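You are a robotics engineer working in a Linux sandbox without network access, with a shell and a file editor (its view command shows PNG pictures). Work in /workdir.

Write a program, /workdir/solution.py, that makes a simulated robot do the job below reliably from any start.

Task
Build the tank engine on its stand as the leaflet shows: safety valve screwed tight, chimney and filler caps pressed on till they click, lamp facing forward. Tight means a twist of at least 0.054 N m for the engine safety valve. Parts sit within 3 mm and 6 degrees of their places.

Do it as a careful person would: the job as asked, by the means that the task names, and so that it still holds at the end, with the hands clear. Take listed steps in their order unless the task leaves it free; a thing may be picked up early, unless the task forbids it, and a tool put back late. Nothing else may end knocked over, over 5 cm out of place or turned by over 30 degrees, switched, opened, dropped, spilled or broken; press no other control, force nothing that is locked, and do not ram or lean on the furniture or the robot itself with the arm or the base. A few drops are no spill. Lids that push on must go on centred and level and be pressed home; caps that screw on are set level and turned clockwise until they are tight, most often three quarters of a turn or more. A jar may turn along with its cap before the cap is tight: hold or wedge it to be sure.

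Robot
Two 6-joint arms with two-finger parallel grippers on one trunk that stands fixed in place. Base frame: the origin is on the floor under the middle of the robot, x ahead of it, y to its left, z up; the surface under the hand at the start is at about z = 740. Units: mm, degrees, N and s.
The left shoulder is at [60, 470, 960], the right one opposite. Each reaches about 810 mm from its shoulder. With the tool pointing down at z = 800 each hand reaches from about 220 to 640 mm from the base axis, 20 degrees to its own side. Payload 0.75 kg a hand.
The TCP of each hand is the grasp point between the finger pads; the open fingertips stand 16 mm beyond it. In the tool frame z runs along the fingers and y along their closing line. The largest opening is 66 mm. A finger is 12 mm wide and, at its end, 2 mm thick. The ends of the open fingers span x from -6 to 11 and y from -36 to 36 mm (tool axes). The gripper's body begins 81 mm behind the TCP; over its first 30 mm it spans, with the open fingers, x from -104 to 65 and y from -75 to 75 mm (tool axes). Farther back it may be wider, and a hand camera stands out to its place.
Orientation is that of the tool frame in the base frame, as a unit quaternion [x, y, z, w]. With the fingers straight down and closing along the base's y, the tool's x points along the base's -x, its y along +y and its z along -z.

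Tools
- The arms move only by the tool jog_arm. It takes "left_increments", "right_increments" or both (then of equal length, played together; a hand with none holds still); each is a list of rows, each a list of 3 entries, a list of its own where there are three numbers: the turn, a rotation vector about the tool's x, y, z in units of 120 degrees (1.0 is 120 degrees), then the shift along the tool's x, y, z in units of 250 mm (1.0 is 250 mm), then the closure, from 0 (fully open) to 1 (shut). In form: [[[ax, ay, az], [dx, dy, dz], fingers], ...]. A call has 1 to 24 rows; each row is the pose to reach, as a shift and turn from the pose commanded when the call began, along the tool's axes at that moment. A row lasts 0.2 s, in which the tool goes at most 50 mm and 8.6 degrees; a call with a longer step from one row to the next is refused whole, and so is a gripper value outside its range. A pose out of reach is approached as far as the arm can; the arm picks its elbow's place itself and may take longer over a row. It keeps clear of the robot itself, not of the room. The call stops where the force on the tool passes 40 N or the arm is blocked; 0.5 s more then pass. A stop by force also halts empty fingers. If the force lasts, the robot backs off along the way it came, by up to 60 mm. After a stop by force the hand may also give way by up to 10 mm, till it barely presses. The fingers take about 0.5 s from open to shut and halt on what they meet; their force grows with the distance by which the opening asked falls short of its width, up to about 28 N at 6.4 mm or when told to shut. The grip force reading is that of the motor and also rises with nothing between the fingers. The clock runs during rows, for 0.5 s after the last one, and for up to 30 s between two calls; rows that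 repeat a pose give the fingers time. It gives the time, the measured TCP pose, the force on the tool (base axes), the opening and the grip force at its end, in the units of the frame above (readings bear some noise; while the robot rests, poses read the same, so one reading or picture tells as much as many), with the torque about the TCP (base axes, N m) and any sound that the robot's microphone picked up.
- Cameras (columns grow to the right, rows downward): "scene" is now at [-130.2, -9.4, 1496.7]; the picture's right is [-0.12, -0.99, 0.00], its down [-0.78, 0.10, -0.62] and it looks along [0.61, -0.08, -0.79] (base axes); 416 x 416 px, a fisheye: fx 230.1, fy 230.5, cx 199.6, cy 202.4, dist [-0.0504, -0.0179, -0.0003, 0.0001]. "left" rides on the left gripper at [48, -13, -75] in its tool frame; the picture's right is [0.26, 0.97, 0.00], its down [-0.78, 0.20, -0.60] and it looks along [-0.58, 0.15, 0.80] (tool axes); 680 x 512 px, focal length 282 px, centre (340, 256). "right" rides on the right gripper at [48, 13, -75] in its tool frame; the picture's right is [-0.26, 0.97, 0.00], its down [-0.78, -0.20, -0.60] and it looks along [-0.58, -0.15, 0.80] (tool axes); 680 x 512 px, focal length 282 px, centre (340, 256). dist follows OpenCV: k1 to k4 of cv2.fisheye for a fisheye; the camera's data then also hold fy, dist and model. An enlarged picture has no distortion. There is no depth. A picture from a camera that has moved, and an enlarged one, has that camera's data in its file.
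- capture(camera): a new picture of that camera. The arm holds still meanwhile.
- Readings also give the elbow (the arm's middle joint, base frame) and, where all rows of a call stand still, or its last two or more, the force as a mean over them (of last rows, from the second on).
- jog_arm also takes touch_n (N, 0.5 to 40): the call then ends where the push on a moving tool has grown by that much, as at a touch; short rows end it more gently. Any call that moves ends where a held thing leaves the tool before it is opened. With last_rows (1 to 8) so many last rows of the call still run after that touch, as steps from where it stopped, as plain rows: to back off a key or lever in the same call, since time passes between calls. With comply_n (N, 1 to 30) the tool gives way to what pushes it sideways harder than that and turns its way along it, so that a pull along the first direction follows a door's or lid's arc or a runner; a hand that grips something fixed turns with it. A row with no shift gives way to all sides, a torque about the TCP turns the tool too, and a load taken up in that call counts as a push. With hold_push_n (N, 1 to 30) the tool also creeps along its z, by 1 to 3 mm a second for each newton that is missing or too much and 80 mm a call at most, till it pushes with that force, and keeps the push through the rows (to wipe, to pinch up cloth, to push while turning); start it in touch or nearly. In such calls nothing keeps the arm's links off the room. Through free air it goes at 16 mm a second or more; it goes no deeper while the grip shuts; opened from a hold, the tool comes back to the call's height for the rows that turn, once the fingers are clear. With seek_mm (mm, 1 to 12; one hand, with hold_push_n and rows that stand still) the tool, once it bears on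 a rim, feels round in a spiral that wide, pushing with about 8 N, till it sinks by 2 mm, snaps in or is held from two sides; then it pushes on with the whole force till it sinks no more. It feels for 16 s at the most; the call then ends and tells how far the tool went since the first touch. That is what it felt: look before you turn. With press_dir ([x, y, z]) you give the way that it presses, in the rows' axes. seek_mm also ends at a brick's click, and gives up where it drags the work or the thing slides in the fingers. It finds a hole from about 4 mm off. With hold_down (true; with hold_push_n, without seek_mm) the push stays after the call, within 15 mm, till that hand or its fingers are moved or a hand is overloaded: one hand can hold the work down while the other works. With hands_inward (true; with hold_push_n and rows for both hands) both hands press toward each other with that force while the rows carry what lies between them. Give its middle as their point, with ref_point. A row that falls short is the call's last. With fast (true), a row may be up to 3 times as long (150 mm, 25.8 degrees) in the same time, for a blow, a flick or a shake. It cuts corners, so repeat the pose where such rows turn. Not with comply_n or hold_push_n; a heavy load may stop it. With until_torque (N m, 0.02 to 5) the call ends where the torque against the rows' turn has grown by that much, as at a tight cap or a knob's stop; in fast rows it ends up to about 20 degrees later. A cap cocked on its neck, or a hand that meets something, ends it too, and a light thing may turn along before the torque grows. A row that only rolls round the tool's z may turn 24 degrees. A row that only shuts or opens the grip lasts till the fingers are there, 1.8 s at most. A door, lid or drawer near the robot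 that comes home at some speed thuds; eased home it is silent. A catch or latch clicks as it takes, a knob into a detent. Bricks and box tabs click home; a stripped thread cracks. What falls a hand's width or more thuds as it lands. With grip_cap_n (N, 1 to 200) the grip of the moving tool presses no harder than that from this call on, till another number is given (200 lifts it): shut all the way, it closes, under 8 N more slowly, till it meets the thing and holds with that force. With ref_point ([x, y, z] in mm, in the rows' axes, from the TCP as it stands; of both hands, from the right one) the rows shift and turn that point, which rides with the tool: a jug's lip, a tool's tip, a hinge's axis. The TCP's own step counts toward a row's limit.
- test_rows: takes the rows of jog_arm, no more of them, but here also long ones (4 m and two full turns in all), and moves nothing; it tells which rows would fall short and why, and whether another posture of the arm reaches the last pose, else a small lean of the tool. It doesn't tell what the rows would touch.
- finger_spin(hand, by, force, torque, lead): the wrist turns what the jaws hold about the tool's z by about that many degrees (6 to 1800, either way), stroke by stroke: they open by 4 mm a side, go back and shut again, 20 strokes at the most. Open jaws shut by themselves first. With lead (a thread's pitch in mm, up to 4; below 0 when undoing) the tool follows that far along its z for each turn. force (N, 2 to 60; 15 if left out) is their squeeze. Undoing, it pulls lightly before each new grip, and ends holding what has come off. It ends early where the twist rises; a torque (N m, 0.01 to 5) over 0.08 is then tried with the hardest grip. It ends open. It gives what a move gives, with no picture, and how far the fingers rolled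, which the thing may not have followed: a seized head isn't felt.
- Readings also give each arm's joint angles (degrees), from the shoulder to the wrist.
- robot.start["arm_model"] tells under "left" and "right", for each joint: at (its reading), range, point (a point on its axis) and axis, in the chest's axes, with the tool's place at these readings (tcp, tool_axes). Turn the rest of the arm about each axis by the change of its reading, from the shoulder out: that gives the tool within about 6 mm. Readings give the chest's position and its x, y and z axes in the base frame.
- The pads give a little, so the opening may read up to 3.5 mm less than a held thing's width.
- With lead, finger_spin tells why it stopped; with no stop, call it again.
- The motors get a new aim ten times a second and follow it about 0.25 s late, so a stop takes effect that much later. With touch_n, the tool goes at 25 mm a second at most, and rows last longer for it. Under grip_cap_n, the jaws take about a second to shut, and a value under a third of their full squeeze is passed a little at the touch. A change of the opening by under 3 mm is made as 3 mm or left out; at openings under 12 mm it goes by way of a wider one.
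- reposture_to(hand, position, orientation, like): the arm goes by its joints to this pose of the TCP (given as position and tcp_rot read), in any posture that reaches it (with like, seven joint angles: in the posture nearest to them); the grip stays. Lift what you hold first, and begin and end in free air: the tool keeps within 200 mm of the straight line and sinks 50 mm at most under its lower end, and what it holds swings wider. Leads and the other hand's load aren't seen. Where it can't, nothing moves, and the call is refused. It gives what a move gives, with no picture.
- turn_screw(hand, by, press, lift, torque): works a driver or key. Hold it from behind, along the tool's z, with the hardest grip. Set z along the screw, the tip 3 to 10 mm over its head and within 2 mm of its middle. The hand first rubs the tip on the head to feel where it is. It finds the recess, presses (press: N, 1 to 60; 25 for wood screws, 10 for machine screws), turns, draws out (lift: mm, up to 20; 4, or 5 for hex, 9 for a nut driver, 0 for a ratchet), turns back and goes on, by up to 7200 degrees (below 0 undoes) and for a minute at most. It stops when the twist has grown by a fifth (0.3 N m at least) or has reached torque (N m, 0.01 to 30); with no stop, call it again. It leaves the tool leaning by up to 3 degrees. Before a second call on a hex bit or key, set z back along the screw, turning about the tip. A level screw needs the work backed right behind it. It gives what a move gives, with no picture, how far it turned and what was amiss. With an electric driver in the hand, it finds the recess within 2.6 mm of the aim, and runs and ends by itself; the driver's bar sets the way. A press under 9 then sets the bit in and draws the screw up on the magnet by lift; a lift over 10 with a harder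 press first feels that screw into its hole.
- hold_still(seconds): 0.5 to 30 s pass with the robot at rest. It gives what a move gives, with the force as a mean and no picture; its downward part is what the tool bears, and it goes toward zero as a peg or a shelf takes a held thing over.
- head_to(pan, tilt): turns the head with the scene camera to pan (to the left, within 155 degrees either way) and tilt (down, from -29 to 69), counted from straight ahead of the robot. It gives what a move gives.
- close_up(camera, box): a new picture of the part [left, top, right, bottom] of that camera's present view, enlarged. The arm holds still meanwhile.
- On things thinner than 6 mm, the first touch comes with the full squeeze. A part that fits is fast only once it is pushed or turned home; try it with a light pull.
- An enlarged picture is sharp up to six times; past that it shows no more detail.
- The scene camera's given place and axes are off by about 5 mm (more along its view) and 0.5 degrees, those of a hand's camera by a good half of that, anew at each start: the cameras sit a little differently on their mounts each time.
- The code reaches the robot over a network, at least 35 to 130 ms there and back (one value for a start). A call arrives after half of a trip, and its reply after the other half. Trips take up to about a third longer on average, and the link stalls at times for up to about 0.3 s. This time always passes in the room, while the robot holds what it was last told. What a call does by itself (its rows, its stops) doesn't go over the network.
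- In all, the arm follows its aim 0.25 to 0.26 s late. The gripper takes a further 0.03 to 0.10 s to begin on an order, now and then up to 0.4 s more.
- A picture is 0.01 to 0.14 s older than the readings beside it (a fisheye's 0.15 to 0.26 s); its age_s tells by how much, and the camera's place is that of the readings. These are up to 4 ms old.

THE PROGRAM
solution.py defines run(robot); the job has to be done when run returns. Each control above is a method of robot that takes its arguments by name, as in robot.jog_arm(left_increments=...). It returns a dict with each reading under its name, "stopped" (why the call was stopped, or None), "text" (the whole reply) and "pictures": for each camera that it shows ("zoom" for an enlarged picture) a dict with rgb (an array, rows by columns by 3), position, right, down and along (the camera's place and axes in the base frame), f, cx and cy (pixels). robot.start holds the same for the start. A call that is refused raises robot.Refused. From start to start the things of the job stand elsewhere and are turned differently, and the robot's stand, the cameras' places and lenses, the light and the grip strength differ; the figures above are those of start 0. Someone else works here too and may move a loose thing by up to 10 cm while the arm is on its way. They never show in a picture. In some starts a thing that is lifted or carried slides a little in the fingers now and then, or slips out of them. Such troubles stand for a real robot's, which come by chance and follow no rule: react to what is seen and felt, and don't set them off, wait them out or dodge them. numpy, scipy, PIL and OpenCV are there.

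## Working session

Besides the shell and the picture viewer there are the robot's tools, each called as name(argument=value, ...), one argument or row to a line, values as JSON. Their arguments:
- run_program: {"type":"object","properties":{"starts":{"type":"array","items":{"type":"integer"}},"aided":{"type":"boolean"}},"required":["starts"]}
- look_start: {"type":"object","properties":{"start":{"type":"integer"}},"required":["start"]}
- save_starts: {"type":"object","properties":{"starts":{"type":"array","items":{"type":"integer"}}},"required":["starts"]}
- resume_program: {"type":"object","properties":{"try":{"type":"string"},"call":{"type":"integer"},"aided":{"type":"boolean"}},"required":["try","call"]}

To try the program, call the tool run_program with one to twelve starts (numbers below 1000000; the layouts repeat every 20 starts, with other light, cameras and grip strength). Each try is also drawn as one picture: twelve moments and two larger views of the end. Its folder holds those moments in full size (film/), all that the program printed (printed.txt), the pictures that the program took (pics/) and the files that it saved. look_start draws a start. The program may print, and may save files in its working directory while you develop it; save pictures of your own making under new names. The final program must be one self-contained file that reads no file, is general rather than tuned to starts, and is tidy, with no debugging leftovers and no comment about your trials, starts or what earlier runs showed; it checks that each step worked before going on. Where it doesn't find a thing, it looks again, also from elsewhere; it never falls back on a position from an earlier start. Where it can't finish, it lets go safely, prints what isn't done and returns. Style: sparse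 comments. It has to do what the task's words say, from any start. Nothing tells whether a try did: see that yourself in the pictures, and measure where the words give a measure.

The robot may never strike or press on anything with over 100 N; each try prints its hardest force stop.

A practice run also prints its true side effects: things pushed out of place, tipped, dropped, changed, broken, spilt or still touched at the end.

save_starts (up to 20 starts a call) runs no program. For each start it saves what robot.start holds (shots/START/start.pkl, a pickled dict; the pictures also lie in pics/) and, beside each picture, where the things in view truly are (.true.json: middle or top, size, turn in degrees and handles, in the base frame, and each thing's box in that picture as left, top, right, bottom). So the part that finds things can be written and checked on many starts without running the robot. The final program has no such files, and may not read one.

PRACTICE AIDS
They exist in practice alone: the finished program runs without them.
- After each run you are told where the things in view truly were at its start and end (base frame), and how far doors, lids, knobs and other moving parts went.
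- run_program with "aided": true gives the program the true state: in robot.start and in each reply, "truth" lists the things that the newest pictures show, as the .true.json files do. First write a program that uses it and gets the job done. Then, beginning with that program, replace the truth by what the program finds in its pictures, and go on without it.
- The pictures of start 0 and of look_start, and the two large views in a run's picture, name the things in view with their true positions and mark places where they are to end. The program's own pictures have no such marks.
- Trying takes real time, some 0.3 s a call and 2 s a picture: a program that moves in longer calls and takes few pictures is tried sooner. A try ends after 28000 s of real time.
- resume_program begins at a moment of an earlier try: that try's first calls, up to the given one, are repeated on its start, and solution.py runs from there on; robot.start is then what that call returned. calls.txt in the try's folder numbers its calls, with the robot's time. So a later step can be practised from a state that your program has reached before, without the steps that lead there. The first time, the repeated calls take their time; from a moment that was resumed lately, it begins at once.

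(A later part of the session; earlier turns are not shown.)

```bash
cd /workdir; cat src/d_vision.py
```

```text
from c_models import *


# ---------------------------------------------------------------- pictures

TONE_AXES = np.array([[0.3, 0.5, 0.2], [1.5, -1.5, 0], [0.75, 0.75, -1.5]], np.float32)
BOARD_RGB, TABLE_RGB = np.float32([150, 156, 138]), np.float32([208, 178, 127])
# Each paint is a mixture of Gaussians in tone: weight, mean and the lower triangle of the covariance's root.
PAINTS = {
    WOOD: [(0.88, 5.25, 0.21, 0.54, 0.13, -0.01, 0.04, -0.02, 0.03, 0.05),
           (0.12, 4.59, 0.3, 0.69, 0.22, 0, 0.04, 0.01, 0.05, 0.07)],
    BOARD: [(0.97, 5.1, -0.05, 0.14, 0.13, 0, 0.02, 0, 0, 0.03),
            (0.03, 4.36, -0.04, 0.15, 0.35, -0.01, 0.04, 0.01, 0.01, 0.04)],
    SLATE: [(1, 4.98, -0.03, -0.02, 0.21, 0.01, 0.03, 0, 0.01, 0.04)],
    PAPER: [(1, 5.4, 0.03, 0.08, 0.18, 0, 0.04, 0, 0.02, 0.05)],
    YELLOW: [(1, 4.88, 0.34, 1.78, 0.24, -0.04, 0.04, 0.02, 0.04, 0.2)],
    GREEN: [(0.67, 4.46, -0.76, 0.19, 0.27, 0.03, 0.19, -0.03, 0, 0.05),
            (0.33, 4.18, -0.51, 0.36, 0.25, 0.05, 0.19, 0.07, 0.07, 0.09)],
    BLACK: [(0.58, 4.34, 0.02, 0.05, 0.32, 0, 0.03, -0.01, 0, 0.04),
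            (0.27, 3.82, 0.01, 0.13, 0.29, 0.03, 0.07, 0.02, 0.03, 0.06),
            (0.15, 3.94, 0.16, 0.34, 0.24, 0.03, 0.07, 0.05, 0.1, 0.07)],
    RED: [(0.88, 4.06, 1.27, 0.85, 0.15, 0.03, 0.28, 0.02, 0.14, 0.05),
          (0.12, 4.51, 0.97, 0.71, 0.41, -0.21, 0.3, -0.23, 0.16, 0.06)],
    BLUE: [(1, 4.47, -0.61, -0.96, 0.19, -0.02, 0.13, 0, 0.11, 0.05)],
    BRASS: [(0.65, 4.93, 0.26, 1.14, 0.17, 0.01, 0.05, -0.04, 0.03, 0.07),
            (0.19, 5.36, 0.13, 0.68, 0.19, -0.06, 0.05, -0.22, 0.15, 0.12),
            (0.16, 4.73, 0.43, 1.45, 0.17, 0, 0.06, 0.02, 0.08, 0.08)],
    COPPER: [(0.76, 4.85, 0.57, 0.89, 0.24, -0.08, 0.09, -0.12, 0.08, 0.07),
             (0.24, 4.38, 0.52, 0.98, 0.23, -0.03, 0.16, 0, 0.03, 0.13)],
    STEEL: [(0.73, 5.03, 0, 0.05, 0.35, 0.01, 0.03, 0, 0.03, 0.06),
            (0.27, 4.87, 0.06, 0.26, 0.15, 0.03, 0.1, 0.04, 0.14, 0.06)],
    WHITE: [(0.89, 5.19, 0.04, 0.16, 0.25, -0.01, 0.03, -0.04, 0.01, 0.04),
            (0.11, 4.97, 0.09, 0.26, 0.16, 0.01, 0.04, 0, 0.04, 0.04)],
    CREAM: [(1, 5.41, 0.05, 0.17, 0.11, 0, 0.03, -0.01, 0.01, 0.04)],
    SPOKES: [(0.78, 4.06, 1.12, 0.76, 0.25, -0.05, 0.23, -0.02, 0.13, 0.06),
             (0.22, 3.79, 0.63, 0.51, 0.2, 0.01, 0.36, 0.01, 0.22, 0.08)],
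}


def tone(rgb):
    """Log brightness and two opponent colours."""
    return np.log(rgb + np.float32(16)) @ TONE_AXES.T


def paint_table():
    """For each paint and each of 64^3 colours, how well they agree, from 0 to 1."""
    tones = tone(np.indices((64, 64, 64), np.float32).reshape(3, -1).T * 4 + 2)
    density = np.zeros((len(PAINTS), len(tones)), np.float32)
    for paint, mixture in PAINTS.items():
        for weight, *numbers in mixture:
            root = np.zeros((3, 3))
            root[np.tril_indices(3)] = numbers[3:]
            far = np.sum(((tones - numbers[:3]) @ np.linalg.inv(root).T) ** 2, 1)
            density[paint] += weight / np.linalg.det(root) * (1 + far / 12) ** -7.5
    density /= density + 0.08 * density.max(0) + 1
    coal, dim = density[[BLACK, GREEN]].max(0), np.interp(tones[:, 0], [4.4, 5], [0.8, 0.25])
    return np.vstack([density, coal, dim], dtype=np.float32)


PAINT_TABLE = paint_table()


def shade(rgb):
    r, g, b = np.moveaxis(np.minimum(rgb, 255).astype(np.int32) >> 2, -1, 0)
    return r << 12 | g << 6 | b


def paint_chance(rgb, paint):
    return np.where(paint < 0, 0.5, PAINT_TABLE[paint, shade(rgb)])


class Camera(Body):
    def __init__(self, local, carrier=None):
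        super().__init__("camera", None, local, carrier)
        self.balance = np.ones(3, np.float32)


class View:
    """A pinhole picture, the camera that took it and what else stood in its way."""

    def __init__(self, rgb, f, centre, camera, screens=()):
        self.levels, self.f, self.centre = [rgb], f, np.array(centre, float)
        self.camera, self.screens = camera, list(screens)
        self.size = np.array(rgb.shape[1::-1])

    @property
    def eye(self):
        return self.camera.T[:3, 3]

    def frozen(self):
        """The same view, no longer moving with the hand."""
        camera = Camera(self.camera.T)
        camera.balance = self.camera.balance
        return View(self.levels[0], self.f, self.centre, camera, [body.at(body.T) for body in self.screens])

    def shows(self, body, others):
        """The share of a body that is in the picture and not hidden."""
        points = apply(body.T, body.shape.skin(60)[0])
        return np.mean(self.holds(self.project(points), 8) & in_sight(self.eye, points, [*others, *self.screens], 3))

    def project(self, points):
        T = self.camera.T
        c = (points - T[:3, 3]) @ T[:3, :3]
        return c[..., :2] / np.maximum(c[..., 2:], 1e-3) * self.f + self.centre

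    def rays(self, uv):
        flat = (np.asarray(uv, float) - self.centre) / self.f
        return unit(np.insert(flat, 2, 1, -1) @ self.camera.T[:3, :3].T)

    def holds(self, uv, margin=2):
        return np.all((uv > margin) & (uv < self.size - margin), -1)

    def colours(self, uv, step=1.0):
        """Colours at a grid of pixels that lie about a step apart."""
        level = int(np.clip(np.log2(step * 1.2), 0, 4))
        while len(self.levels) <= level:
            self.levels.append(cv2.pyrDown(self.levels[-1]))
        at = ((uv - 0.5) / 2 ** level).astype(np.float32).reshape(len(uv), -1, 2)
        rgb = cv2.remap(self.levels[level], at, None, cv2.INTER_LINEAR, borderMode=cv2.BORDER_REPLICATE)
        return rgb.reshape(uv.shape[:-1] + (3,)) * self.camera.balance


# ---------------------------------------------------------------- fitting bodies to the edges in pictures

class Edges(namedtuple("Edges", "offsets weights step noise worth")):
    """For each sample of an outline, the likeliest edges across it in a picture."""

    def chances(self, moved, blur):
        width = np.maximum(blur * self.step, 1.3 * self.noise)
        return self.weights * np.exp(-0.5 * ((self.offsets - moved[..., None]) / width[:, None]) ** 2)

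    def match(self, moved, blur):
        """The likely offset of each sample's edge, and the belief in it, once the samples have moved."""
        chances = self.chances(moved, blur)
        total = chances.sum(-1)
        return np.sum(chances * self.offsets, -1) / (total + 1e-12), total / (total + 0.06)


class Outline:
    """Even samples of the edges that a body shows to a camera."""

    def __init__(self, body, view, others, count):
        shape, T = body.shape, body.T
        eye = apply(inv(T), view.eye)
        start, run = shape.segments[:, 0], shape.segments[:, 1] - shape.segments[:, 0]
        facing = np.einsum("nkj,nj->nk", shape.sides, eye - start) > 0
        k = np.flatnonzero(np.where(shape.sharp, facing.any(1), facing[:, 0] != facing[:, 1]))
        k = k[view.holds(view.project(apply(T, start[k] + run[k] / 2)))]
        ray = start[k] - eye
        length = np.cumsum(norm(np.cross(run[k], ray)) / np.sum(ray * ray, 1))
        total = length[-1] if len(k) else 0
        count = min(count, int(total * view.f / 2))
        place = (np.arange(count) + 0.5) / max(count, 1) * total
        i = np.searchsorted(length, place)
        k, share = k[i], 1 - (length[i] - place) / np.diff(length, prepend=0)[i]
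        points = start[k] + run[k] * share[:, None] + shape.inset[k]
        across = unit(np.cross(run[k], points - eye))
        across *= np.where(np.einsum("nkj,nj->n", shape.sides[k], across) < 0, -1, 1)[:, None]
        distance = norm(points - eye)
        both = points - shape.inset[k] + across * np.array([-0.1, 0.1])[:, None, None]
        hit, face = (x.reshape(2, -1) for x in shape.cast(eye, both.reshape(-1, 3)))
        paints = np.where(face < 0, -1, shape.face_paints[face])
        behind = (hit[1] - 1) * distance
        flush = np.sum(shape.face_normals[face[0]] * shape.face_normals[face[1]], 1) > 0.75
        seam = flush & (paints[0] == paints[1]) & (behind < 1.5)
        keep = np.flatnonzero((behind > -1) & (face[0] >= 0) & ~seam & (paints != COAL).all(0))
        points = apply(T, points[keep])
        hit, paint = first_hit(view.eye, apply(T, both[1, keep]), others)
        beyond = (hit - 1) * distance[keep]
        outer = np.where(beyond < behind[keep], paint, paints[1, keep])
        clear = (beyond > -1) & view.holds(view.project(points), 3)
        keep = keep[clear]
        self.body, self.view, self.segment, self.share = body, view, k[keep], share[keep]
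        self.points, self.across, self.distance = points[clear], across[keep] @ T[:3, :3].T, distance[keep]
        self.inner, self.outer = paints[0, keep], outer[clear]
        self.spacing = total / max(count, 1) * self.distance

    def search(self, reach):
        """Looks across each sample for the three likeliest edges: their offsets (mm) and weights."""
        view, n = self.view, len(self.points)
        uv = view.project(self.points)
        sideways = view.project(self.points + 0.1 * self.across) * 10 - uv * 10
        tangent = unit(np.cross(self.across, self.points - view.eye))
        lengthways = view.project(self.points + 0.1 * tangent) * 10 - uv * 10
        pixel = 1 / norm(sideways)
        step = np.maximum(reach * self.distance / np.median(self.distance) / 10, 0.7 * pixel)
        grid = (uv[:, None, None] + np.arange(-14, 15)[:, None] * (sideways * step[:, None])[:, None, None]
                + np.array([-1.5, 0, 1.5])[:, None, None] * (lengthways * step[:, None])[:, None, None])
        rgb = view.colours(grid, np.median(step / pixel))
        mean = (rgb[:, 0] + rgb[:, 1] + rgb[:, 2]) / 3
        line = mean @ TONE_AXES.T
        slope = norm(line[:, 4:] + 2 * line[:, 3:-1] - 2 * line[:, 1:-3] - line[:, :-4]) / 3
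        skew = norm((rgb[:, 2, 3:-3] - rgb[:, 0, 3:-3]) @ TONE_AXES.T) * 0.8
        before, here, after = slope[:, :-2], slope[:, 1:-1], slope[:, 2:]
        faint = 0.055 * (line[:, :-6, 0] + line[:, 6:, 0] + 40)
        weight = (here > before) * (here >= after) * here ** 2 / (here ** 2 + faint ** 2)
        weight *= (here ** 2 / (here ** 2 + skew ** 2 + 1e-9)) ** 2 * view.holds(grid[:, 1, 3:-3])
        own = paint_chance(mean, self.inner[:, None])
        weight *= (0.2 + 0.8 * own[:, :-6]) * (1 - 0.7 * own[:, 6:] * (self.inner != self.outer)[:, None])
        best = np.arange(n)[:, None], np.argsort(-weight, 1)[:, :3]
        fine = (before - after)[best] / np.minimum(2 * (before - 2 * here + after)[best], -1e-9)
        self.edges = Edges((best[1] - 11 + np.clip(fine, -1, 1)) * step[:, None], weight[best], step,
                           np.hypot(0.1, np.maximum(0.4 * pixel, 0.3 * step)),
                           np.minimum(self.spacing / 3, 1) * np.minimum(0.7 / pixel, 1) ** 3)
        return self

    def borne_out(self, blur=1.0):
        """The length of the edges that lie where they should."""
        return self.spacing @ self.edges.match(np.zeros(len(self.points)), blur)[1]

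    def lever(self, body):
        """How far the samples move across for a shift (mm) and a turn (degrees) of a body."""
        sign = self.body.rides_on(body) - self.view.camera.rides_on(body)
        return sign * np.hstack([self.across, np.radians(np.cross(self.points - body.middle, self.across))])


def leeway(shift_mm, turn_deg, axes=np.eye(3)):
    """Covariance of a pose, from spreads along some axes."""
    basis = np.kron(np.eye(2), axes)
    return basis @ np.diag(np.r_[np.broadcast_to(shift_mm, 3), np.broadcast_to(turn_deg, 3)] ** 2.0) @ basis.T


def offset(body, T):
    """Shift of a body's middle, and its turn, from another pose of it."""
    return np.r_[body.middle - body.at(T).middle, rotvec(body.T[:3, :3] @ T[:3, :3].T)]


def nudge(body, change):
    body.T = shift(change[:3]) @ turned(body.T, rot(change[3:]), body.middle)


def outlines(views, seen, others, reach, count):
    found = []
    for view in views:
        for body in seen:
            screens = [b for b in (*seen, *others, *view.screens) if b is not body]
            line = Outline(body, view, screens, count)
            if len(line.points) > 5:
                found.append(line.search(reach))
    return found


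def fit(views, seen, free, others=(), reaches=(4, 2, 1), count=260, homes=None, guesses=0):
    """Moves the free bodies, each within its leeway, till the edges of the seen ones lie on those in the views.

    Of so many guesses the best are followed up. Returns the covariance of each free body's pose."""
    bodies = list(free)
    homes = {body: body.local for body in bodies} | (homes or {})
    spread = block_diag(*[free[body] for body in bodies])
    prior = np.linalg.inv(spread)
    for reach in reaches:
        lines = outlines(views, seen, others, reach, count)
        if not lines:
            break
        edges = Edges(*[np.concatenate([getattr(line.edges, name) for line in lines]) for name in Edges._fields])
        lever = np.vstack([np.hstack([line.lever(body) for body in bodies]) for line in lines])
        away = np.concatenate([offset(b, b.carrier.T @ homes[b] if b.carrier else homes[b]) for b in bodies])

        def merit(changes, blur):
            seen_so = np.log(edges.chances(changes @ lever.T, blur).sum(-1) + 0.06) @ edges.worth
            return seen_so - 0.5 * np.sum((changes + away) @ prior * (changes + away), -1)

        changes = np.zeros((1, len(prior)))
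        if guesses:
            tries = 1.5 * RANDOM.multivariate_normal(np.zeros(len(prior)), spread, guesses) - away
            changes = np.vstack([changes, tries[np.argsort(-merit(tries, 2.5))[:11]]])
        for blur in (5, 3.5, 2.5, 1.7, 1.2, 0.8, 0.8)[2 if guesses else 0:]:
            offsets, belief = edges.match(changes @ lever.T, blur)
            pulls = lever.T * (belief * edges.worth / (edges.noise ** 2 + (0.5 * blur * edges.step) ** 2))[:, None]
            normals = prior + pulls @ lever
            changes = np.linalg.solve(normals, pulls @ offsets[..., None] - (prior @ away)[:, None])[..., 0]
        best, guesses = np.argmax(merit(changes, 1)), 0
        spread = np.linalg.inv(normals[best])
        for k, body in enumerate(bodies):
            nudge(body, changes[best, 6 * k:6 * k + 6])
    return {body: spread[6 * k:6 * k + 6, 6 * k:6 * k + 6] for k, body in enumerate(bodies)}


Evidence = namedtuple("Evidence", "total match share")


def evidence(views, body, others):
    """How much speaks for a body at its pose, how well it matches (0 to 1) and how much of it is in sight."""
    points, normals, piece, area = body.shape.skin(1500)
    points, normals, paints = apply(body.T, points), normals @ body.T[:3, :3].T, body.shape.paints[piece]
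    total, painted, edged, share = 0.0, np.zeros(2), np.zeros(2), 0.0
    for view in views:
        screens = [b for b in (*others, *view.screens) if b is not body]
        facing = np.sum(normals * unit(view.eye - points), 1)
        i = np.flatnonzero(facing > 0.15)
        i = i[in_sight(view.eye, points[i], [body])]
        hit, behind = first_hit(view.eye, points[i], screens)
        uv = view.project(points[i])
        weight = facing[i] * area * (hit > 1 - 1.5 / norm(points[i] - view.eye)) * view.holds(uv)
        share = max(share, weight.sum() / (facing[i].sum() * area + 1e-9))
        if weight.sum() == 0:
            continue
        rgb = view.colours(uv[:, None])[:, 0]
        own = paint_chance(rgb, paints[i])
        rare = (np.bincount(paints[i], facing[i]) / facing[i].sum() + 0.03)[paints[i]] ** -0.5
        total += weight * rare @ (own - 0.5 * paint_chance(rgb, behind) - 0.35) / 3
        painted += weight @ own, weight.sum()
        for line in outlines([view], [body], screens, 1.2, 300):
            total += line.borne_out() - 0.4 * line.spacing.sum()
            edged += line.borne_out(), line.spacing.sum()
    return Evidence(total, np.sqrt(painted[0] * edged[0] / (painted[1] * edged[1] + 1e-9)), share)
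```

```bash
cd /workdir; cat src/e_search.py
```

```text
from d_vision import *


# ---------------------------------------------------------------- searching pictures for parts

HALF_TURN = about("z", 180)


def sphere(count):
    k = np.arange(count) + 0.5
    z = 1 - 2 * k / count
    return np.stack([np.sqrt(1 - z * z) * np.cos(2.399963 * k), np.sqrt(1 - z * z) * np.sin(2.399963 * k), z], 1)


SIGHTS = sphere(90)


@cache
def hull_corners(shape):
    return shape.corners[ConvexHull(shape.corners).vertices]


@cache
def centre_of_mass(shape):
    points = shape.low + (shape.high - shape.low) * RANDOM.random((20000, 3))
    return points[shape.depth(points, 1) < 0].mean(0)


@cache
def rests(shape):
    """Turns in which a shape can lie on a level top, and the height of its middle then."""
    hull = ConvexHull(shape.corners)
    normals, drop = hull.equations[:, :3], -hull.equations[:, :3] @ centre_of_mass(shape) - hull.equations[:, 3]
    feet = centre_of_mass(shape) + normals * drop[:, None]
    downs = [-UP]
    for down in normals[(feet @ normals.T + hull.equations[:, 3]).max(1) < 0.05]:
        if angle(np.array(downs), down).min() > 9:
            downs.append(down)
    turns = np.array([swing(down, -UP) for down in downs])
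    return turns, -(turns[:, 2] @ (hull_corners(shape) - shape.middle).T).min(1)


@cache
def faces_in_sight(shape, count=64):
    """From each of the SIGHTS, an even choice of the points that show, with area vectors and paints."""
    points, normals, piece, area = shape.skin(900)
    order = np.argsort(shape.paints[piece], kind="stable")
    found = []
    for sight in SIGHTS:
        i = order[normals[order] @ sight > 0.1]
        i = i[shape.cast(sight * 2e3, points[i])[0] > 0.9995]
        sums = np.cumsum(normals[i] @ sight)
        i = i[np.searchsorted(sums, (np.arange(count) + 0.5) / count * sums[-1])]
        vectors = normals[i] / (normals[i] @ sight)[:, None] * sums[-1] * area / count
        found.append((points[i] - shape.middle - 0.3 * normals[i], vectors, shape.paints[piece[i]]))
    points, vectors, paints = zip(*found)
    return np.float32(points), np.float32(vectors), np.array(paints)


class Canvas:
    """A view as a raster that tells how deep the known things lie and how well they explain its colours."""

    def __init__(self, view, bodies, step):
        self.view, self.step = view, step
        width, height = (view.size / step).astype(int)
        self.uv = (np.stack(np.meshgrid(np.arange(width), np.arange(height)), -1).astype(np.float32) + 0.5) * step
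        self.shades = shade(view.colours(self.uv, step * 0.8))
        self.depth = np.full((height, width), 1e4, np.float32)
        self.known = np.full((height, width), 0.7, np.float32)
        for body in (*bodies, *view.screens):
            self.add(body)

    def add(self, body):
        view = self.view
        uv = view.project(apply(body.T, hull_corners(body.shape))) / self.step
        (left, top), (right, bottom) = np.clip([uv.min(0) - 2, uv.max(0) + 3], 0, self.depth.shape[::-1]).astype(int)
        for row in range(top, bottom if right > left else top, 64):
            band = np.s_[row:min(row + 64, bottom), left:right]
            rays = view.rays(self.uv[band])
            hit, paint = (x.reshape(rays.shape[:2]) for x in first_hit(view.eye, view.eye + rays.reshape(-1, 3), [body]))
            nearer = hit < self.depth[band]
            least = 1 if body in view.screens else 0.6 * (body.kind in KIT)
            known = np.maximum(PAINT_TABLE[paint, self.shades[band]], least) * nearer
            self.depth[band] = np.minimum(self.depth[band], hit)
            rim = cv2.dilate(known.astype(np.float32), np.ones((3, 3), np.uint8))
            self.known[band] = np.where(nearer, known, np.maximum(self.known[band], rim))

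    def score(self, shape, R, middles):
        """For many poses of a shape: the area that it newly explains, less the area that it gets wrong."""
        T = self.view.camera.T
        sights = np.einsum("nji,nj->ni", R, unit(T[:3, 3] - middles))
        points, vectors, paints = (x[np.argmax(sights @ SIGHTS.T, 1)] for x in faces_in_sight(shape))
        c = points @ np.float32(np.swapaxes(R, 1, 2) @ T[:3, :3]) + np.float32((middles - T[:3, 3]) @ T[:3, :3])[:, None]
        u, v = ((c[..., k] / c[..., 2] * (self.view.f / self.step) + self.view.centre[k] / self.step).astype(int)
                for k in range(2))
        height, width = self.depth.shape
        cell = np.clip(v, 0, height - 1) * width + np.clip(u, 0, width - 1)
        shown = (u >= 0) & (u < width) & (v >= 0) & (v < height) & (self.depth.ravel()[cell] > norm(c) - 12)
        gain = PAINT_TABLE[paints, self.shades.ravel()[cell]] - self.known.ravel()[cell] - 0.15
        return np.sum(np.where(shown, gain, -0.05) * np.maximum(vectors @ np.float32(sights)[..., None], 0)[..., 0], 1)

    def seeds(self, shape, level, allowed, count):
        """Places at a level where most of a shape's colours are unexplained."""
        view = self.view
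        share = np.bincount(faces_in_sight(shape)[2].ravel()) / faces_in_sight(shape)[2].size
        gain = np.maximum(PAINT_TABLE[np.flatnonzero(share > 0.08)].max(0)[self.shades] - self.known, 0) ** 2
        size = max(shape.radius * view.f / self.step / np.median(self.depth[self.depth < 1e4]), 3)
        gain = cv2.blur(cv2.blur(gain, (int(size), int(size))), (int(size), int(size)))
        peaks = np.argwhere((gain == cv2.dilate(gain, np.ones((int(size),) * 2, np.uint8))) & (gain > 0.01))
        peaks = peaks[np.argsort(-gain[tuple(peaks.T)])]
        rays = view.rays(self.uv[tuple(peaks.T)])
        places = view.eye + rays * ((level - view.eye[2]) / np.minimum(rays[:, 2], -1e-3))[:, None]
        return places[allowed(places)][:count]

    def poses_near(self, shape, seed, level, count=3000):
        """The best poses, in different turns, of a shape that lies near the ray through a seed."""
        turns, heights = rests(shape)
        k = RANDOM.integers(len(turns), size=count) * (RANDOM.random(count) < 0.65)
        R = about("z", RANDOM.uniform(0, 360, count)) @ turns[k]
        R[::10] = Rotation.random(len(R[::10]), random_state=RANDOM).as_matrix()
        ray = unit(seed - self.view.eye)
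        middles = seed + ray * ((level + heights[k] - seed[2]) / ray[2])[:, None]
        middles[:, :2] += RANDOM.normal(0, 0.22 * shape.radius, (count, 2))
        best = self.distinct(R, self.score(shape, R, middles), 24, 25)
        R, middles = R[best], middles[best]
        for spread in (1, 0.7, 0.5, 0.35, 0.2):
            noise = RANDOM.normal(0, spread, (len(R), 40, 6)) * (np.arange(40) > 0)[:, None]
            R = rot(noise[..., :3] * [6, 6, 16]) @ R[:, None]
            middles = middles[:, None] + noise[..., 3:] * np.array([0.13, 0.13, 0]) * shape.radius
            scores = self.score(shape, R.reshape(-1, 3, 3), middles.reshape(-1, 3)).reshape(len(R), -1)
            best = np.arange(len(R)), scores.argmax(1)
            R, middles, scores = R[best], middles[best], scores[best]
        return [(scores[i], frame(R[i], middles[i] - R[i] @ shape.middle)) for i in np.argsort(-scores)]

    @staticmethod
    def distinct(R, scores, count, apart):
        order, chosen = np.argsort(-scores)[:600], []
        while len(order) and len(chosen) < count:
            chosen.append(order[0])
            order = order[np.sum(R[order] * R[order[0]], (1, 2)) < 1 + 2 * np.cos(np.radians(apart))]
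        return chosen


def gap_below(body, grounds):
    """How far a body stands off what it could lie on; an upright valve's stub may be in a hole."""
    points = np.vstack([body.shape.skin(1500)[0], hull_corners(body.shape)])
    if body.kind == "valve" and body.T[2, 2] > 0.9:
        points = points[points[:, 2] > -0.2]
    return min(ground.shape.depth(apply(inv(ground.T) @ body.T, points), 60).min() for ground in grounds)


def set_down(body, eye, grounds):
    """Slides a body along the line of sight till it touches the ground."""
    ray = unit(body.middle - eye)
    for _ in range(4):
        body.T = shift(ray * np.clip(gap_below(body, grounds) / -ray[2], -25, 25)) @ body.T


def alike(kind, A, B, distance, turn):
    """Whether two poses of a part are near each other, but for its symmetry."""
    middle = SHAPES[kind].middle
    return norm(apply(A, middle) - apply(B, middle)) < distance and norm(misturn(kind, A, B)) < turn


def misturn(kind, A, B):
    """The least turn from pose A to one that looks like B."""
    return rotvec(nearest_twin(kind, B, A)[:3, :3] @ A[:3, :3].T)


def nearest_twin(kind, T, near):
    """Of the poses of a part that its symmetry makes the same as T, the one most like near."""
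    twins = T @ symmetries(kind, 360)
    return twins[np.argmax(np.sum(twins[:, :3, :3] * near[:3, :3], (1, 2)))]


@cache
def symmetries(kind, steps):
    spins = np.arange(steps) * 360 / steps
    if kind == "wheelset":
        return frame(np.vstack([about("y", spins), HALF_TURN @ about("y", spins)]))
    return frame(about("z", spins if kind in ROUND else [0, 180] if kind in TWO_WAY else [0]))


def look_alikes(body):
    """Other turns of a part about its middle that have nearly the same outline."""
    turns = [about("x", 180)] if body.kind == "lamp" else [HALF_TURN, about("x", 180), about("y", 180)]
    if body.kind in ("smokebox", "boiler", "toolbox"):
        turns += [about("z" if body.kind == "smokebox" else "x", a) for a in (90, 270)]
    poses = [body.T]
    others = [body.T @ turned(np.eye(4), R, body.shape.middle) for R in turns]
    for T in others + [turned(body.T, swing(body.T[:3, 2], UP), body.middle)]:
        if not any(alike(body.kind, T, other, 5, 10) for other in poses):
            poses.append(T)
    return poses[1:]


def likelihood(body, others):
    """A share to add to the evidence for a pose: less where it would fall over or is upside down, more where it is upright."""
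    points = apply(body.T, np.vstack([body.shape.skin(1500)[0], hull_corners(body.shape)]))
    near = [other for other in others if norm(other.middle - body.middle) < other.shape.radius + body.shape.radius]
    feet = points[np.min([other.shape.depth(apply(inv(other.T), points), 4) for other in near], 0) < 2, :2]
    feet -= apply(body.T, centre_of_mass(body.shape))[:2]
    overhang = -(feet @ about("z", np.arange(0, 360, 15))[:, :2, 0].T).max(0).min() if len(feet) else 10
    upright = np.trunc(body.T[2, 2] / 0.99) * (body.kind != "wheelset")
    return 0.1 * upright - np.clip(0.03 * (overhang - 1), 0, 0.25)


def spin(views, body, others, span, step):
    """Turns a part about its own axis to where it matches best; returns by how much that stands out."""
    angles = np.arange(-span, span + 1, step)
    poses = body.T @ frame(about("z", angles))
    totals = np.array([evidence(views, body.at(T), others).total for T in poses])
    totals -= np.minimum(np.abs(angles) / 15, 2) + 20 * (poses[:, 2, 0] < -0.6) * (body.carrier is None)
    near = np.abs(angles - angles[totals.argmax()]) < min(1.5 * step, 8)
    body.T = body.T @ frame(about("z", np.average(angles[near], weights=np.exp((totals[near] - totals.max()) / 2))))
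    return totals.max() - np.median(totals)


def polish(view, body, others, grounds):
    """Fits a part to a view, lying flat on any grounds if it nearly does; returns the evidence for it, and the part."""
    for reaches in ((0.07 * body.shape.radius + 2.5, 2.5), (2, 1.2)):
        ups = rests(body.shape)[0][:, 2] @ body.T[:3, :3].T
        up = ups[np.argmax(ups[:, 2])]
        flat = bool(grounds) and angle(up, UP) < (12 if reaches[0] > 2 else 3)
        if flat:
            body.T = turned(body.T, swing(up, UP), body.middle)
        if grounds:
            set_down(body, view.eye, grounds)
        across = swing(UP, unit(body.middle - view.eye))
        fit([view], [body], {body: block_diag(leeway([4, 4, 1], 1, across)[:3, :3], np.diag([9, 9, 64]) * (1 if flat else 3))},
            others, reaches, 120)
        if body.kind == "lamp":
            spin([view], body, others, *((180, 30) if reaches[0] > 2 else (16, 4)))
    found = evidence([view], body, others)
    return found._replace(total=found.total + min(abs(found.total), 150) * likelihood(body, others)), body


def ranked(found):
    """The distinct ones of some finds, the likeliest first."""
    best = []
    for proof, body in sorted(found, key=lambda f: -f[0].total):
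        if not any(alike(body.kind, body.T, other.T, 5, 15) for _, other in best):
            best.append((proof, body))
    return best


def search(canvas, kind, others, grounds, level, allowed, seeds=5):
    """The likeliest poses in a picture of a part that lies near a level, each with the evidence for it."""
    shape = SHAPES[kind]
    poses = [pose for seed in canvas.seeds(shape, level + 0.4 * min(shape.high - shape.low), allowed, seeds)
             for pose in canvas.poses_near(shape, seed, level)]
    poses.sort(key=lambda pose: -pose[0])
    tried, found = [], []
    for score, T in poses:
        crowded = sum(norm(T[:3, 3] - t[:3, 3]) < 2 * shape.radius for t in tried) > 4
        if len(tried) < 9 and score > 0.4 * max(poses[0][0], 0) and not crowded and not any(alike(kind, T, t, 10, 25) for t in tried):
            tried.append(T)
            found.append(polish(canvas.view, Body(kind, shape, T), others, grounds))
    if found:
        found += [polish(canvas.view, Body(kind, shape, T), others, grounds) for T in look_alikes(ranked(found)[0][1])]
    return ranked(found)


def mosaic(tiles, camera, f, low, high):
    """Enlarged pictures of one camera, joined on the part of its image plane from low to high."""
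    size = np.ceil((high - low) * f).astype(int)
    rgb, best = np.empty((size[1], size[0], 3), np.uint8), np.zeros(size[::-1], np.uint8)
    rgb[:] = TABLE_RGB
    whole = View(rgb, f, -low * f, camera)
    for tile in tiles:
        corners = np.array([(0, 0), (1, 0), (1, 1), (0, 1)]) * tile.size
        H = cv2.getPerspectiveTransform(np.float32(corners - 0.5), np.float32(whole.project(whole.eye + tile.rays(corners)) - 0.5))
        inside = np.minimum.outer(*[np.minimum(np.arange(n), np.arange(n)[::-1]) for n in tile.size[::-1]])
        inside = cv2.warpPerspective(np.uint8(np.minimum(inside, 255)), H, size)
        better = inside > np.maximum(best, 1)
        rgb[better], best[better] = cv2.warpPerspective(tile.levels[0], H, size, flags=cv2.INTER_CUBIC)[better], inside[better]
    return whole


def find_bench(view, level):
    """The board with its stand; the camera's colours and its tilt are set by them."""
    camera = view.camera
    grid = np.stack(np.meshgrid(np.arange(150, 950, 4.0), np.arange(-800, 800, 4.0), level, indexing="ij"), -1)[:, :, 0]
    uv = view.project(grid)
    rgb = view.colours(uv, 4)
    tones = tone(rgb)
    wood = view.holds(uv) & (np.abs(tones[..., 1] - 0.24) < 0.2) & (np.abs(tones[..., 2] - 0.58) < 0.25) & (tones[..., 0] > 4.6)
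    if wood.sum() < 500:
        return None
    camera.balance *= TABLE_RGB / np.median(rgb[wood], 0)
    shades = shade(view.colours(uv, 4))
    board, slate = (np.float32(PAINT_TABLE[paint][shades] * view.holds(uv)) for paint in (BOARD, SLATE))
    points, normals, piece, _ = SHAPES["bench"].skin(3000)
    points, piece = points[normals[:, 2] > 0.9], piece[normals[:, 2] > 0.9]
    found = []
    for yaw in (*range(75, 106, 3), *range(255, 286, 3)):
        cells = np.round((points @ about("z", yaw).T)[:, :2] / 4).astype(int) + 110
        total = 0
        for chance, paint, weight in ((board, BOARD, 1), (slate, SLATE, 3)):
            kernel = np.zeros((221, 221), np.float32)
            np.add.at(kernel, tuple(cells[SHAPES["bench"].paints[piece] == paint].T), weight)
            total = total + cv2.filter2D(chance, -1, kernel, borderType=cv2.BORDER_CONSTANT)
        found.append((total.max(), frame(about("z", yaw), grid.reshape(-1, 3)[total.argmax()])))
    bench = Body("bench", SHAPES["bench"], max(found, key=lambda f: f[0])[1])
    fit([view], [bench], {bench: leeway([20, 20, 0.01], [0.01, 0.01, 3])}, reaches=(25, 12), count=400)
    fit([view], [bench], {bench: leeway([20, 20, 2], [0.01, 0.01, 1]), camera: leeway(5, 0.5)},
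        reaches=(8, 4, 2, 1, 1), count=900)
    balance_by_board(view, bench, [])
    return bench if evidence([view], bench, []).match > 0.5 else None


def balance_by_board(view, bench, others):
    points, _, piece, _ = bench.shape.skin(3000)
    points = apply(bench.T, points[(piece == 0) & (points[:, 2] > -0.1)])
    uv = view.project(points)
    uv = uv[view.holds(uv) & in_sight(view.eye, points, [bench, *others, *view.screens])]
    if len(uv) > 30:
        view.camera.balance *= BOARD_RGB / np.median(view.colours(uv[:, None], 3)[:, 0], 0)


def find_leaflet(canvas, bench):
    shape, count = SHAPES["leaflet"], 6000
    T = bench.T @ frame(about("z", RANDOM.normal(-90, 10, count)), RANDOM.normal([0, -210, -9], [60, 40, 0], (count, 3)))
    best = np.argsort(-canvas.score(shape, T[:, :3, :3], T[:, :3, :3] @ shape.middle + T[:, :3, 3]))[:6]
    found = [Body("leaflet", shape, pose) for pose in T[best]]
    for leaflet in found:
        fit([canvas.view], [leaflet], {leaflet: leeway([20, 20, 0.01], [0.01, 0.01, 5])}, reaches=(30, 15, 6, 3))
    return max(found, key=lambda leaflet: evidence([canvas.view], leaflet, [bench]).total)
```

```bash
cd /workdir; cat src/g_scene.py
```

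```text
from f_arm import *


# ---------------------------------------------------------------- room for the hand

def hand_skin():
    """Points of a shut hand, how far each goes with half the opening, and the radius that covers the gaps between them."""
    (tip, root), points, radii = SHAPES["finger"].corners[:16].reshape(2, 8, 3)[:, ::2], [], []
    for share in (0, 0.04, 0.09, 0.15, 0.22, 0.3, 0.39, 0.49, 0.6, 0.72, 0.85, 1):
        a, b, c, d = tip + share * (root - tip)
        points += [between(a, c, 4), between(c, d, 1 + int(3 * share)), between(d, b, 4), between(b, a, 1 + int(3 * share))]
        radii += [1.5 * share] * sum(map(len, points[-4:]))
    knuckle = SHAPES["finger"].skin(120)[0]
    points = np.vstack(points + [knuckle[knuckle[:, 2] < -42]])
    radii = np.r_[radii, np.full(len(points) - len(radii), 4)]
    body, normals = SHAPES["palm"].skin(420)[:2]
    body = np.vstack([body[normals[:, 2] > -0.5], SHAPES["palm"].corners])
    return (np.vstack([points, points * [1, -1, 1], body]), np.repeat([1, -1, 0], [len(points), len(points), len(body)]),
            np.r_[radii, radii, np.full(len(body), 5)])


HAND_POINTS, HAND_SIDES, HAND_RADII = hand_skin()


def hand_points(T, opening):
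    """For each tool pose and opening, the points of the hand."""
    R = T[:, :3, :3]
    apart = (R[:, :, 1] * np.reshape(opening, (-1, 1)) / 2)[:, None] * HAND_SIDES[:, None]
    return HAND_POINTS @ np.swapaxes(R, 1, 2) + apart + T[:, None, :3, 3]


def gaps(points, radii, bodies, within=16.0):
    """For each set of balls, how far it stays from the bodies."""
    least = np.full(len(points), within)
    low, high = points.min(1) - within - 5, points.max(1) + within + 5
    for body in bodies:
        corners = apply(body.T, hull_corners(body.shape))
        near = np.flatnonzero(np.all((low < corners.max(0)) & (high > corners.min(0)), 1) & (least > -3))
        sets, nth = np.nonzero(points[near, :, 2] < corners[:, 2].max() + within + 5)
        local = apply(inv(body.T), points[near[sets], nth])
        i = np.flatnonzero(np.all((local > body.shape.low - within - 5) & (local < body.shape.high + within + 5), 1))
        flat = body.kind in ("table", "board")
        np.minimum.at(least, near[sets[i]], body.shape.depth(local[i], within + 5) - (0 if flat else radii[nth[i]]))
    return least


def hand_gaps(T, opening, bodies, within=16.0):
    opening = np.broadcast_to(opening, len(T))
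    return np.concatenate([np.zeros(0)] + [gaps(hand_points(T[i:i + 200], opening[i:i + 200]), HAND_RADII, bodies, within)
                                           for i in range(0, len(T), 200)])


def part_points(shape, T):
    points = np.vstack([shape.skin(500)[0], hull_corners(shape)[::1 + len(hull_corners(shape)) // 60]])
    return points @ np.swapaxes(T[:, :3, :3], 1, 2) + T[:, None, :3, 3]


def part_gaps(shape, T, bodies, within=16.0):
    points = part_points(shape, T)
    return gaps(points, np.zeros(points.shape[1]), bodies, within)


# ---------------------------------------------------------------- what is where

SURE, LIKELY = 0.74, 0.6
PAD = np.array([2.8, 0, 12.5])


def edge_support(views, seen, others):
    """The share of some bodies' edges that the pictures bear out, and the length in sight."""
    lines = outlines(views, seen, others, 1.2, 200)
    length = sum(line.spacing.sum() for line in lines)
    return sum(line.borne_out(1.5) for line in lines) / (length + 1e-9), length


class Scene:
    def __init__(self, robot):
        self.robot, self.arms = robot, [Arm(robot, hand) for hand in HANDS]
        self.bench = self.table = self.leaflet = self.head = None
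        self.floors, self.loose, self.built = [], [], []

    def things(self, *but):
        """All that can hide something."""
        return [body for body in (self.bench, self.table, self.leaflet, *self.built, *self.loose) if body not in but]

    def obstacles(self, *but):
        held = [arm.load for arm in self.arms]
        return [body for body in (*self.floors, self.leaflet, *self.built, *self.loose) if body not in (*but, *held)]

    def on_table(self, places):
        x, y, _ = apply(inv(self.bench.T), places).T
        return (np.abs(x) < 630) & (y < 250) & (y > -420)

    # ---- moving about

    def route(self, arm, goal):
        """A joint path to a pose: up, across at the lowest level that is free, and down."""
        obstacles, start = self.obstacles(), arm.pose(arm.intent)
        across = arm.pose(np.vstack([arm.intent, between(arm.intent, arm.joints(goal), 40)]))

        def room(T):
            gap = hand_gaps(T, max(arm.opening, arm.width), obstacles)
            return np.minimum(gap, part_gaps(arm.load.shape, T @ arm.load.local, obstacles)) if arm.load else gap

        lowest = hand_points(across, OPEN)[..., 2].min(1)
        if arm.load:
            lowest = np.minimum(lowest, part_points(arm.load.shape, across @ arm.load.local)[..., 2].min(1))
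        needed = np.repeat(np.minimum([room(across[:1])[0], 13.5, room(across[-1:])[0]], [4, 13.5, 4]) - 1.5, [6, 21, 6])
        found = []
        for slant in (0, 1):
            for level in self.bench.T[2, 3] + np.array([25, 50, 80, 110, 150, 190, 230, 290]):
                ways = UP + slant * across[:, :3, 2] * [1, 1, 0] / np.minimum(across[:, 2:3, 2], -0.7)
                raised = frame(p=np.maximum(level - lowest, 0)[:, None] * ways) @ across
                poses = np.vstack([straight(start, raised[0], 12), raised, straight(raised[-1], goal, 12)])
                path = np.clip(arm.joints(np.vstack([arm.within_reach(poses[:-1]), poses[-1:]])), Q_LOW - 4, Q_HIGH + 4)
                found.append(((room(arm.pose(path[::2])) - needed).min(), path))
                if found[-1][0] > 0:
                    return path
        spare, path = max(found, key=lambda f: f[0])
        if spare < -3:
            raise Setback("no free way for the hand")
        return path

    def travel(self, arm, goal):
        for other in self.arms:
            if other is not arm:
                self.park(other)
        arm.follow(self.route(arm, goal))

    def park(self, arm):
        q = joints_for(arm.hand, frame(DOWN, SHOULDER[arm.hand] * [1, 1.15, 1] + [280, 0, 70]))
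        if norm(q - arm.q) > 6 and self.bench:
            arm.follow(self.route(arm, arm.pose(q)))
        if not arm.in_step:
            arm.get_in_step()

    # ---- the head's camera

    def overview(self):
        """The whole table, joined from enlarged pictures, with the arms out of the way."""
        for arm in self.arms:
            self.park(arm)
        if self.head is None:
            self.robot.head_to(pan=0, tilt=50)
        picture = self.robot.capture(camera="scene")["pictures"]["scene"]
        given = Camera(pose_of(picture))
        area = np.stack(np.meshgrid(np.arange(230, 830, 20), np.arange(-690, 600, 20), [740, 830]), -1).reshape(-1, 3)
        flat = apply(inv(given.T), area)
        flat = flat[:, :2] / flat[:, 2:]
        slant = np.arctan(norm(flat))
        bent = slant * np.polyval([*picture.get("dist", [])[::-1], 1], slant ** 2)
        pixels = unit(flat) * bent[:, None] * picture["f"] + [picture["cx"], picture["cy"]]
        tiles = []
        for cell in np.unique((pixels - pixels.min(0)) // 64, axis=0):
            corner = np.clip(pixels.min(0) + 64 * cell - 3, 0, np.array(picture["rgb"].shape[1::-1]) - 70).astype(int)
            zoom = self.robot.close_up(camera="scene", box=[*corner.tolist(), *(corner + 70).tolist()])["pictures"]["zoom"]
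            tiles.append(view_of(zoom, Camera(pose_of(zoom))))
        view = mosaic(tiles, given, 1100, flat.min(0), flat.max(0))
        view.screens = [Body("shroud", SHAPES["shroud"], arm.tool.T) for arm in self.arms]
        view.camera = self.head = self.head or given
        return view

    def find_fixtures(self):
        view = self.overview()
        self.bench = find_bench(view, 749)
        if self.bench is None:
            self.head = None
            raise Setback("the stand isn't in sight")
        self.table = Body("table", SHAPES["table"], self.bench.T)
        self.floors = [self.table] + [Body(kind, SHAPES[kind], self.bench.T) for kind in ("board", "fixtures")]
        self.leaflet = find_leaflet(Canvas(view, [self.bench, self.table], 4), self.bench)
        return view

    def missing(self):
        kinds = [part.kind for part in self.loose + self.built]
        return [kind for kind, count in KIT.items() for _ in range(count - kinds.count(kind))]

    def find_parts(self, view, step):
        """Searches a picture for the parts whose places aren't known."""
        canvas = Canvas(view, self.things(), step)
        for kind in self.missing():
            found = search(canvas, kind, self.things(), [self.bench, self.table], self.on_table)
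            if found and found[0][0].match > 0.6 and found[0][0].total > 0:
                part = found[0][1]
                part.rivals = [other.T for _, other in found[1:4]]
                self.loose.append(part)
                canvas.add(part)

    # ---- the hands' cameras

    def look(self, arm, fingers=False):
        """A picture from a hand, whose true pose is then learnt from the bench and the engine in it."""
        view = arm.view()
        if fingers:
            arm.find_fingers(view)
        self.locate(arm, view)
        return view

    def locate(self, arm, view):
        tool, spread = arm.tool, arm.doubt()
        blur = np.sqrt(np.trace(spread[:3, :3])) + 3 * np.sqrt(np.trace(spread[3:, 3:]))
        marks = [self.bench] + [part for part in self.built if part.shape.radius > 40]
        free = {tool: spread} | {part: leeway(0.3, 0.2) for part in marks if part.kind == "chassis"}
        start, others = {body: body.local for body in free}, self.things(*marks)
        if blur > 6:
            large, found = marks + [part for part in self.loose if part.shape.radius > 25], []
            for attempt in range(10):
                tool.local = start[tool]
                nudge(tool, 0.8 * bool(attempt) * RANDOM.multivariate_normal(np.zeros(6), spread))
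                fit([view], large, {tool: 4 * spread}, (), np.geomspace(1.5 * blur, 2.5, 4), 100, start)
                found.append((edge_support([view], large, [])[0], tool.local))
                if found[-1][0] > 0.66:
                    break
            tool.local = max(found, key=lambda f: f[0])[1]
            spreads = fit([view], marks, free, others, (4, 2, 1.2), 400, start)
        else:
            spreads = fit([view], marks, free, others, (3 + 1.5 * blur, 2, 1.2), 400, start, guesses=400)
        if edge_support([view], marks, others)[0] > 0.5:
            arm.learn(spreads[tool])
            balance_by_board(view, self.bench, self.things(self.bench))
        else:
            for body, local in start.items():
                body.local = local

    def vantage(self, arm, point, distance, toward=None, count=3000):
        """A free pose from which a hand's camera sees a point from about that far, and along a direction if given."""
        R = about("z", RANDOM.uniform(0, 360, count)) @ rot(RANDOM.normal(0, 17, (count, 3)) * [1, 1, 0]) @ DOWN
        rays = unit(np.c_[RANDOM.uniform(-0.3, 0.3, count), RANDOM.uniform(-0.6, -0.3, count), np.ones(count)])
        away = distance * RANDOM.uniform(1, 1.8, count)
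        in_tool = apply(arm.camera.local, rays * away[:, None])
        T = frame(R, point - np.einsum("nij,nj->ni", R, in_tool))
        q, sight = arm.joints(T), R @ arm.camera.local[:3, :3] @ rays[..., None]
        cost = np.abs(q - arm.q).max(1) / 60 + 2 * away / distance + np.where(joint_room(q) > 6, 0, np.inf)
        cost += 0 if toward is None else angle(sight[..., 0], toward) / 8
        best = np.argsort(cost)[:150]
        best = best[np.isfinite(cost[best]) & (hand_gaps(T[best], arm.opening, self.obstacles(), 25.0) > 20)]
        return T[best[0]] if len(best) else None

    def calibrate(self, arm):
        """Learns an arm's errors from views of the bench, and its camera's place from its fingers in them."""
        side = np.sign(SHOULDER[arm.hand][1])
        middle = self.bench.T[:3, 3] + [-40, 0, 0]
        for opening, out, toward in ((50, 230, (1, -0.5, -1.6)), (28, 120, (0, -1, -1.3)), (12, 200, (0.5, 0.6, -1.6))):
            goal = self.vantage(arm, middle + [0, side * (out + max(0, -side * middle[1])), 0], 240, np.multiply(toward, [1, side, 1]))
            if goal is not None:
                arm.opening = opening
                self.travel(arm, goal)
                self.look(arm, fingers=True)

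    def examine(self, arm, part):
        """Fits a loose part to a near view; one that isn't as thought is looked for around its place. False if it's gone."""
        view = self.look(arm)
        others, grounds = self.things(part), [self.bench, self.table, *self.built[2:]]
        near = arm.close_up(view, part)
        poses = [part.T] + ([*part.rivals, *look_alikes(part)] if part.rivals is not None else [])
        found = ranked([polish(near, part.at(T), others, grounds) for T in poses if norm(part.at(T).middle - part.middle) < 25])
        if found[0][0].match < SURE:
            def allowed(places):
                return norm(places - part.middle) < 130 + part.shape.radius

            wider = search(Canvas(view, others, 1 if part.shape.radius < 30 else 2), part.kind, others, grounds, allowed)
            if wider and wider[0][0].match > 0.5:
                near = arm.close_up(view, wider[0][1])
                poses = [body.T for _, body in wider[:3] + found[:1]] + look_alikes(wider[0][1])
                found = ranked([polish(near, part.at(T), others, grounds) for T in poses])
        proof, best = found[0]
        if proof.match < LIKELY:
            self.loose.remove(part)
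            return False
        part.T, part.rivals = nearest_twin(part.kind, best.T, part.T), None
        return True

    def look_at_load(self, arm):
        """Learns how the held part sits in the fingers."""
        part, view = arm.load, self.look(arm)
        near, others, axes, start = arm.close_up(view, part), self.things(part), arm.tool.T[:3, :3], part.T
        fit([near], [part], {part: leeway([1, 0.5, 1], [1.5, 4, 1.5], axes)}, others, (3, 1.5, 1))
        found = [(evidence([near], part, others), part.at(part.T))]
        for turn, slide in () if found[0][0].match > SURE else [(a, d) for a in (0, -12, 12, -28, 28) for d in (0, 6)]:
            other = part.at(shift(0, 0, -slide) @ turned(start, rot(turn * axes[:, 1]), apply(arm.tool.T, PAD)))
            fit([near], [other], {other: leeway([4, 1, 4], [5, 12, 5], axes)}, others, (8, 4, 2, 1), 150)
            found.append((evidence([near], other, others), other))
        proof, best = max(found, key=lambda f: f[0].total)
        part.T = best.T
        return proof.match > LIKELY
```

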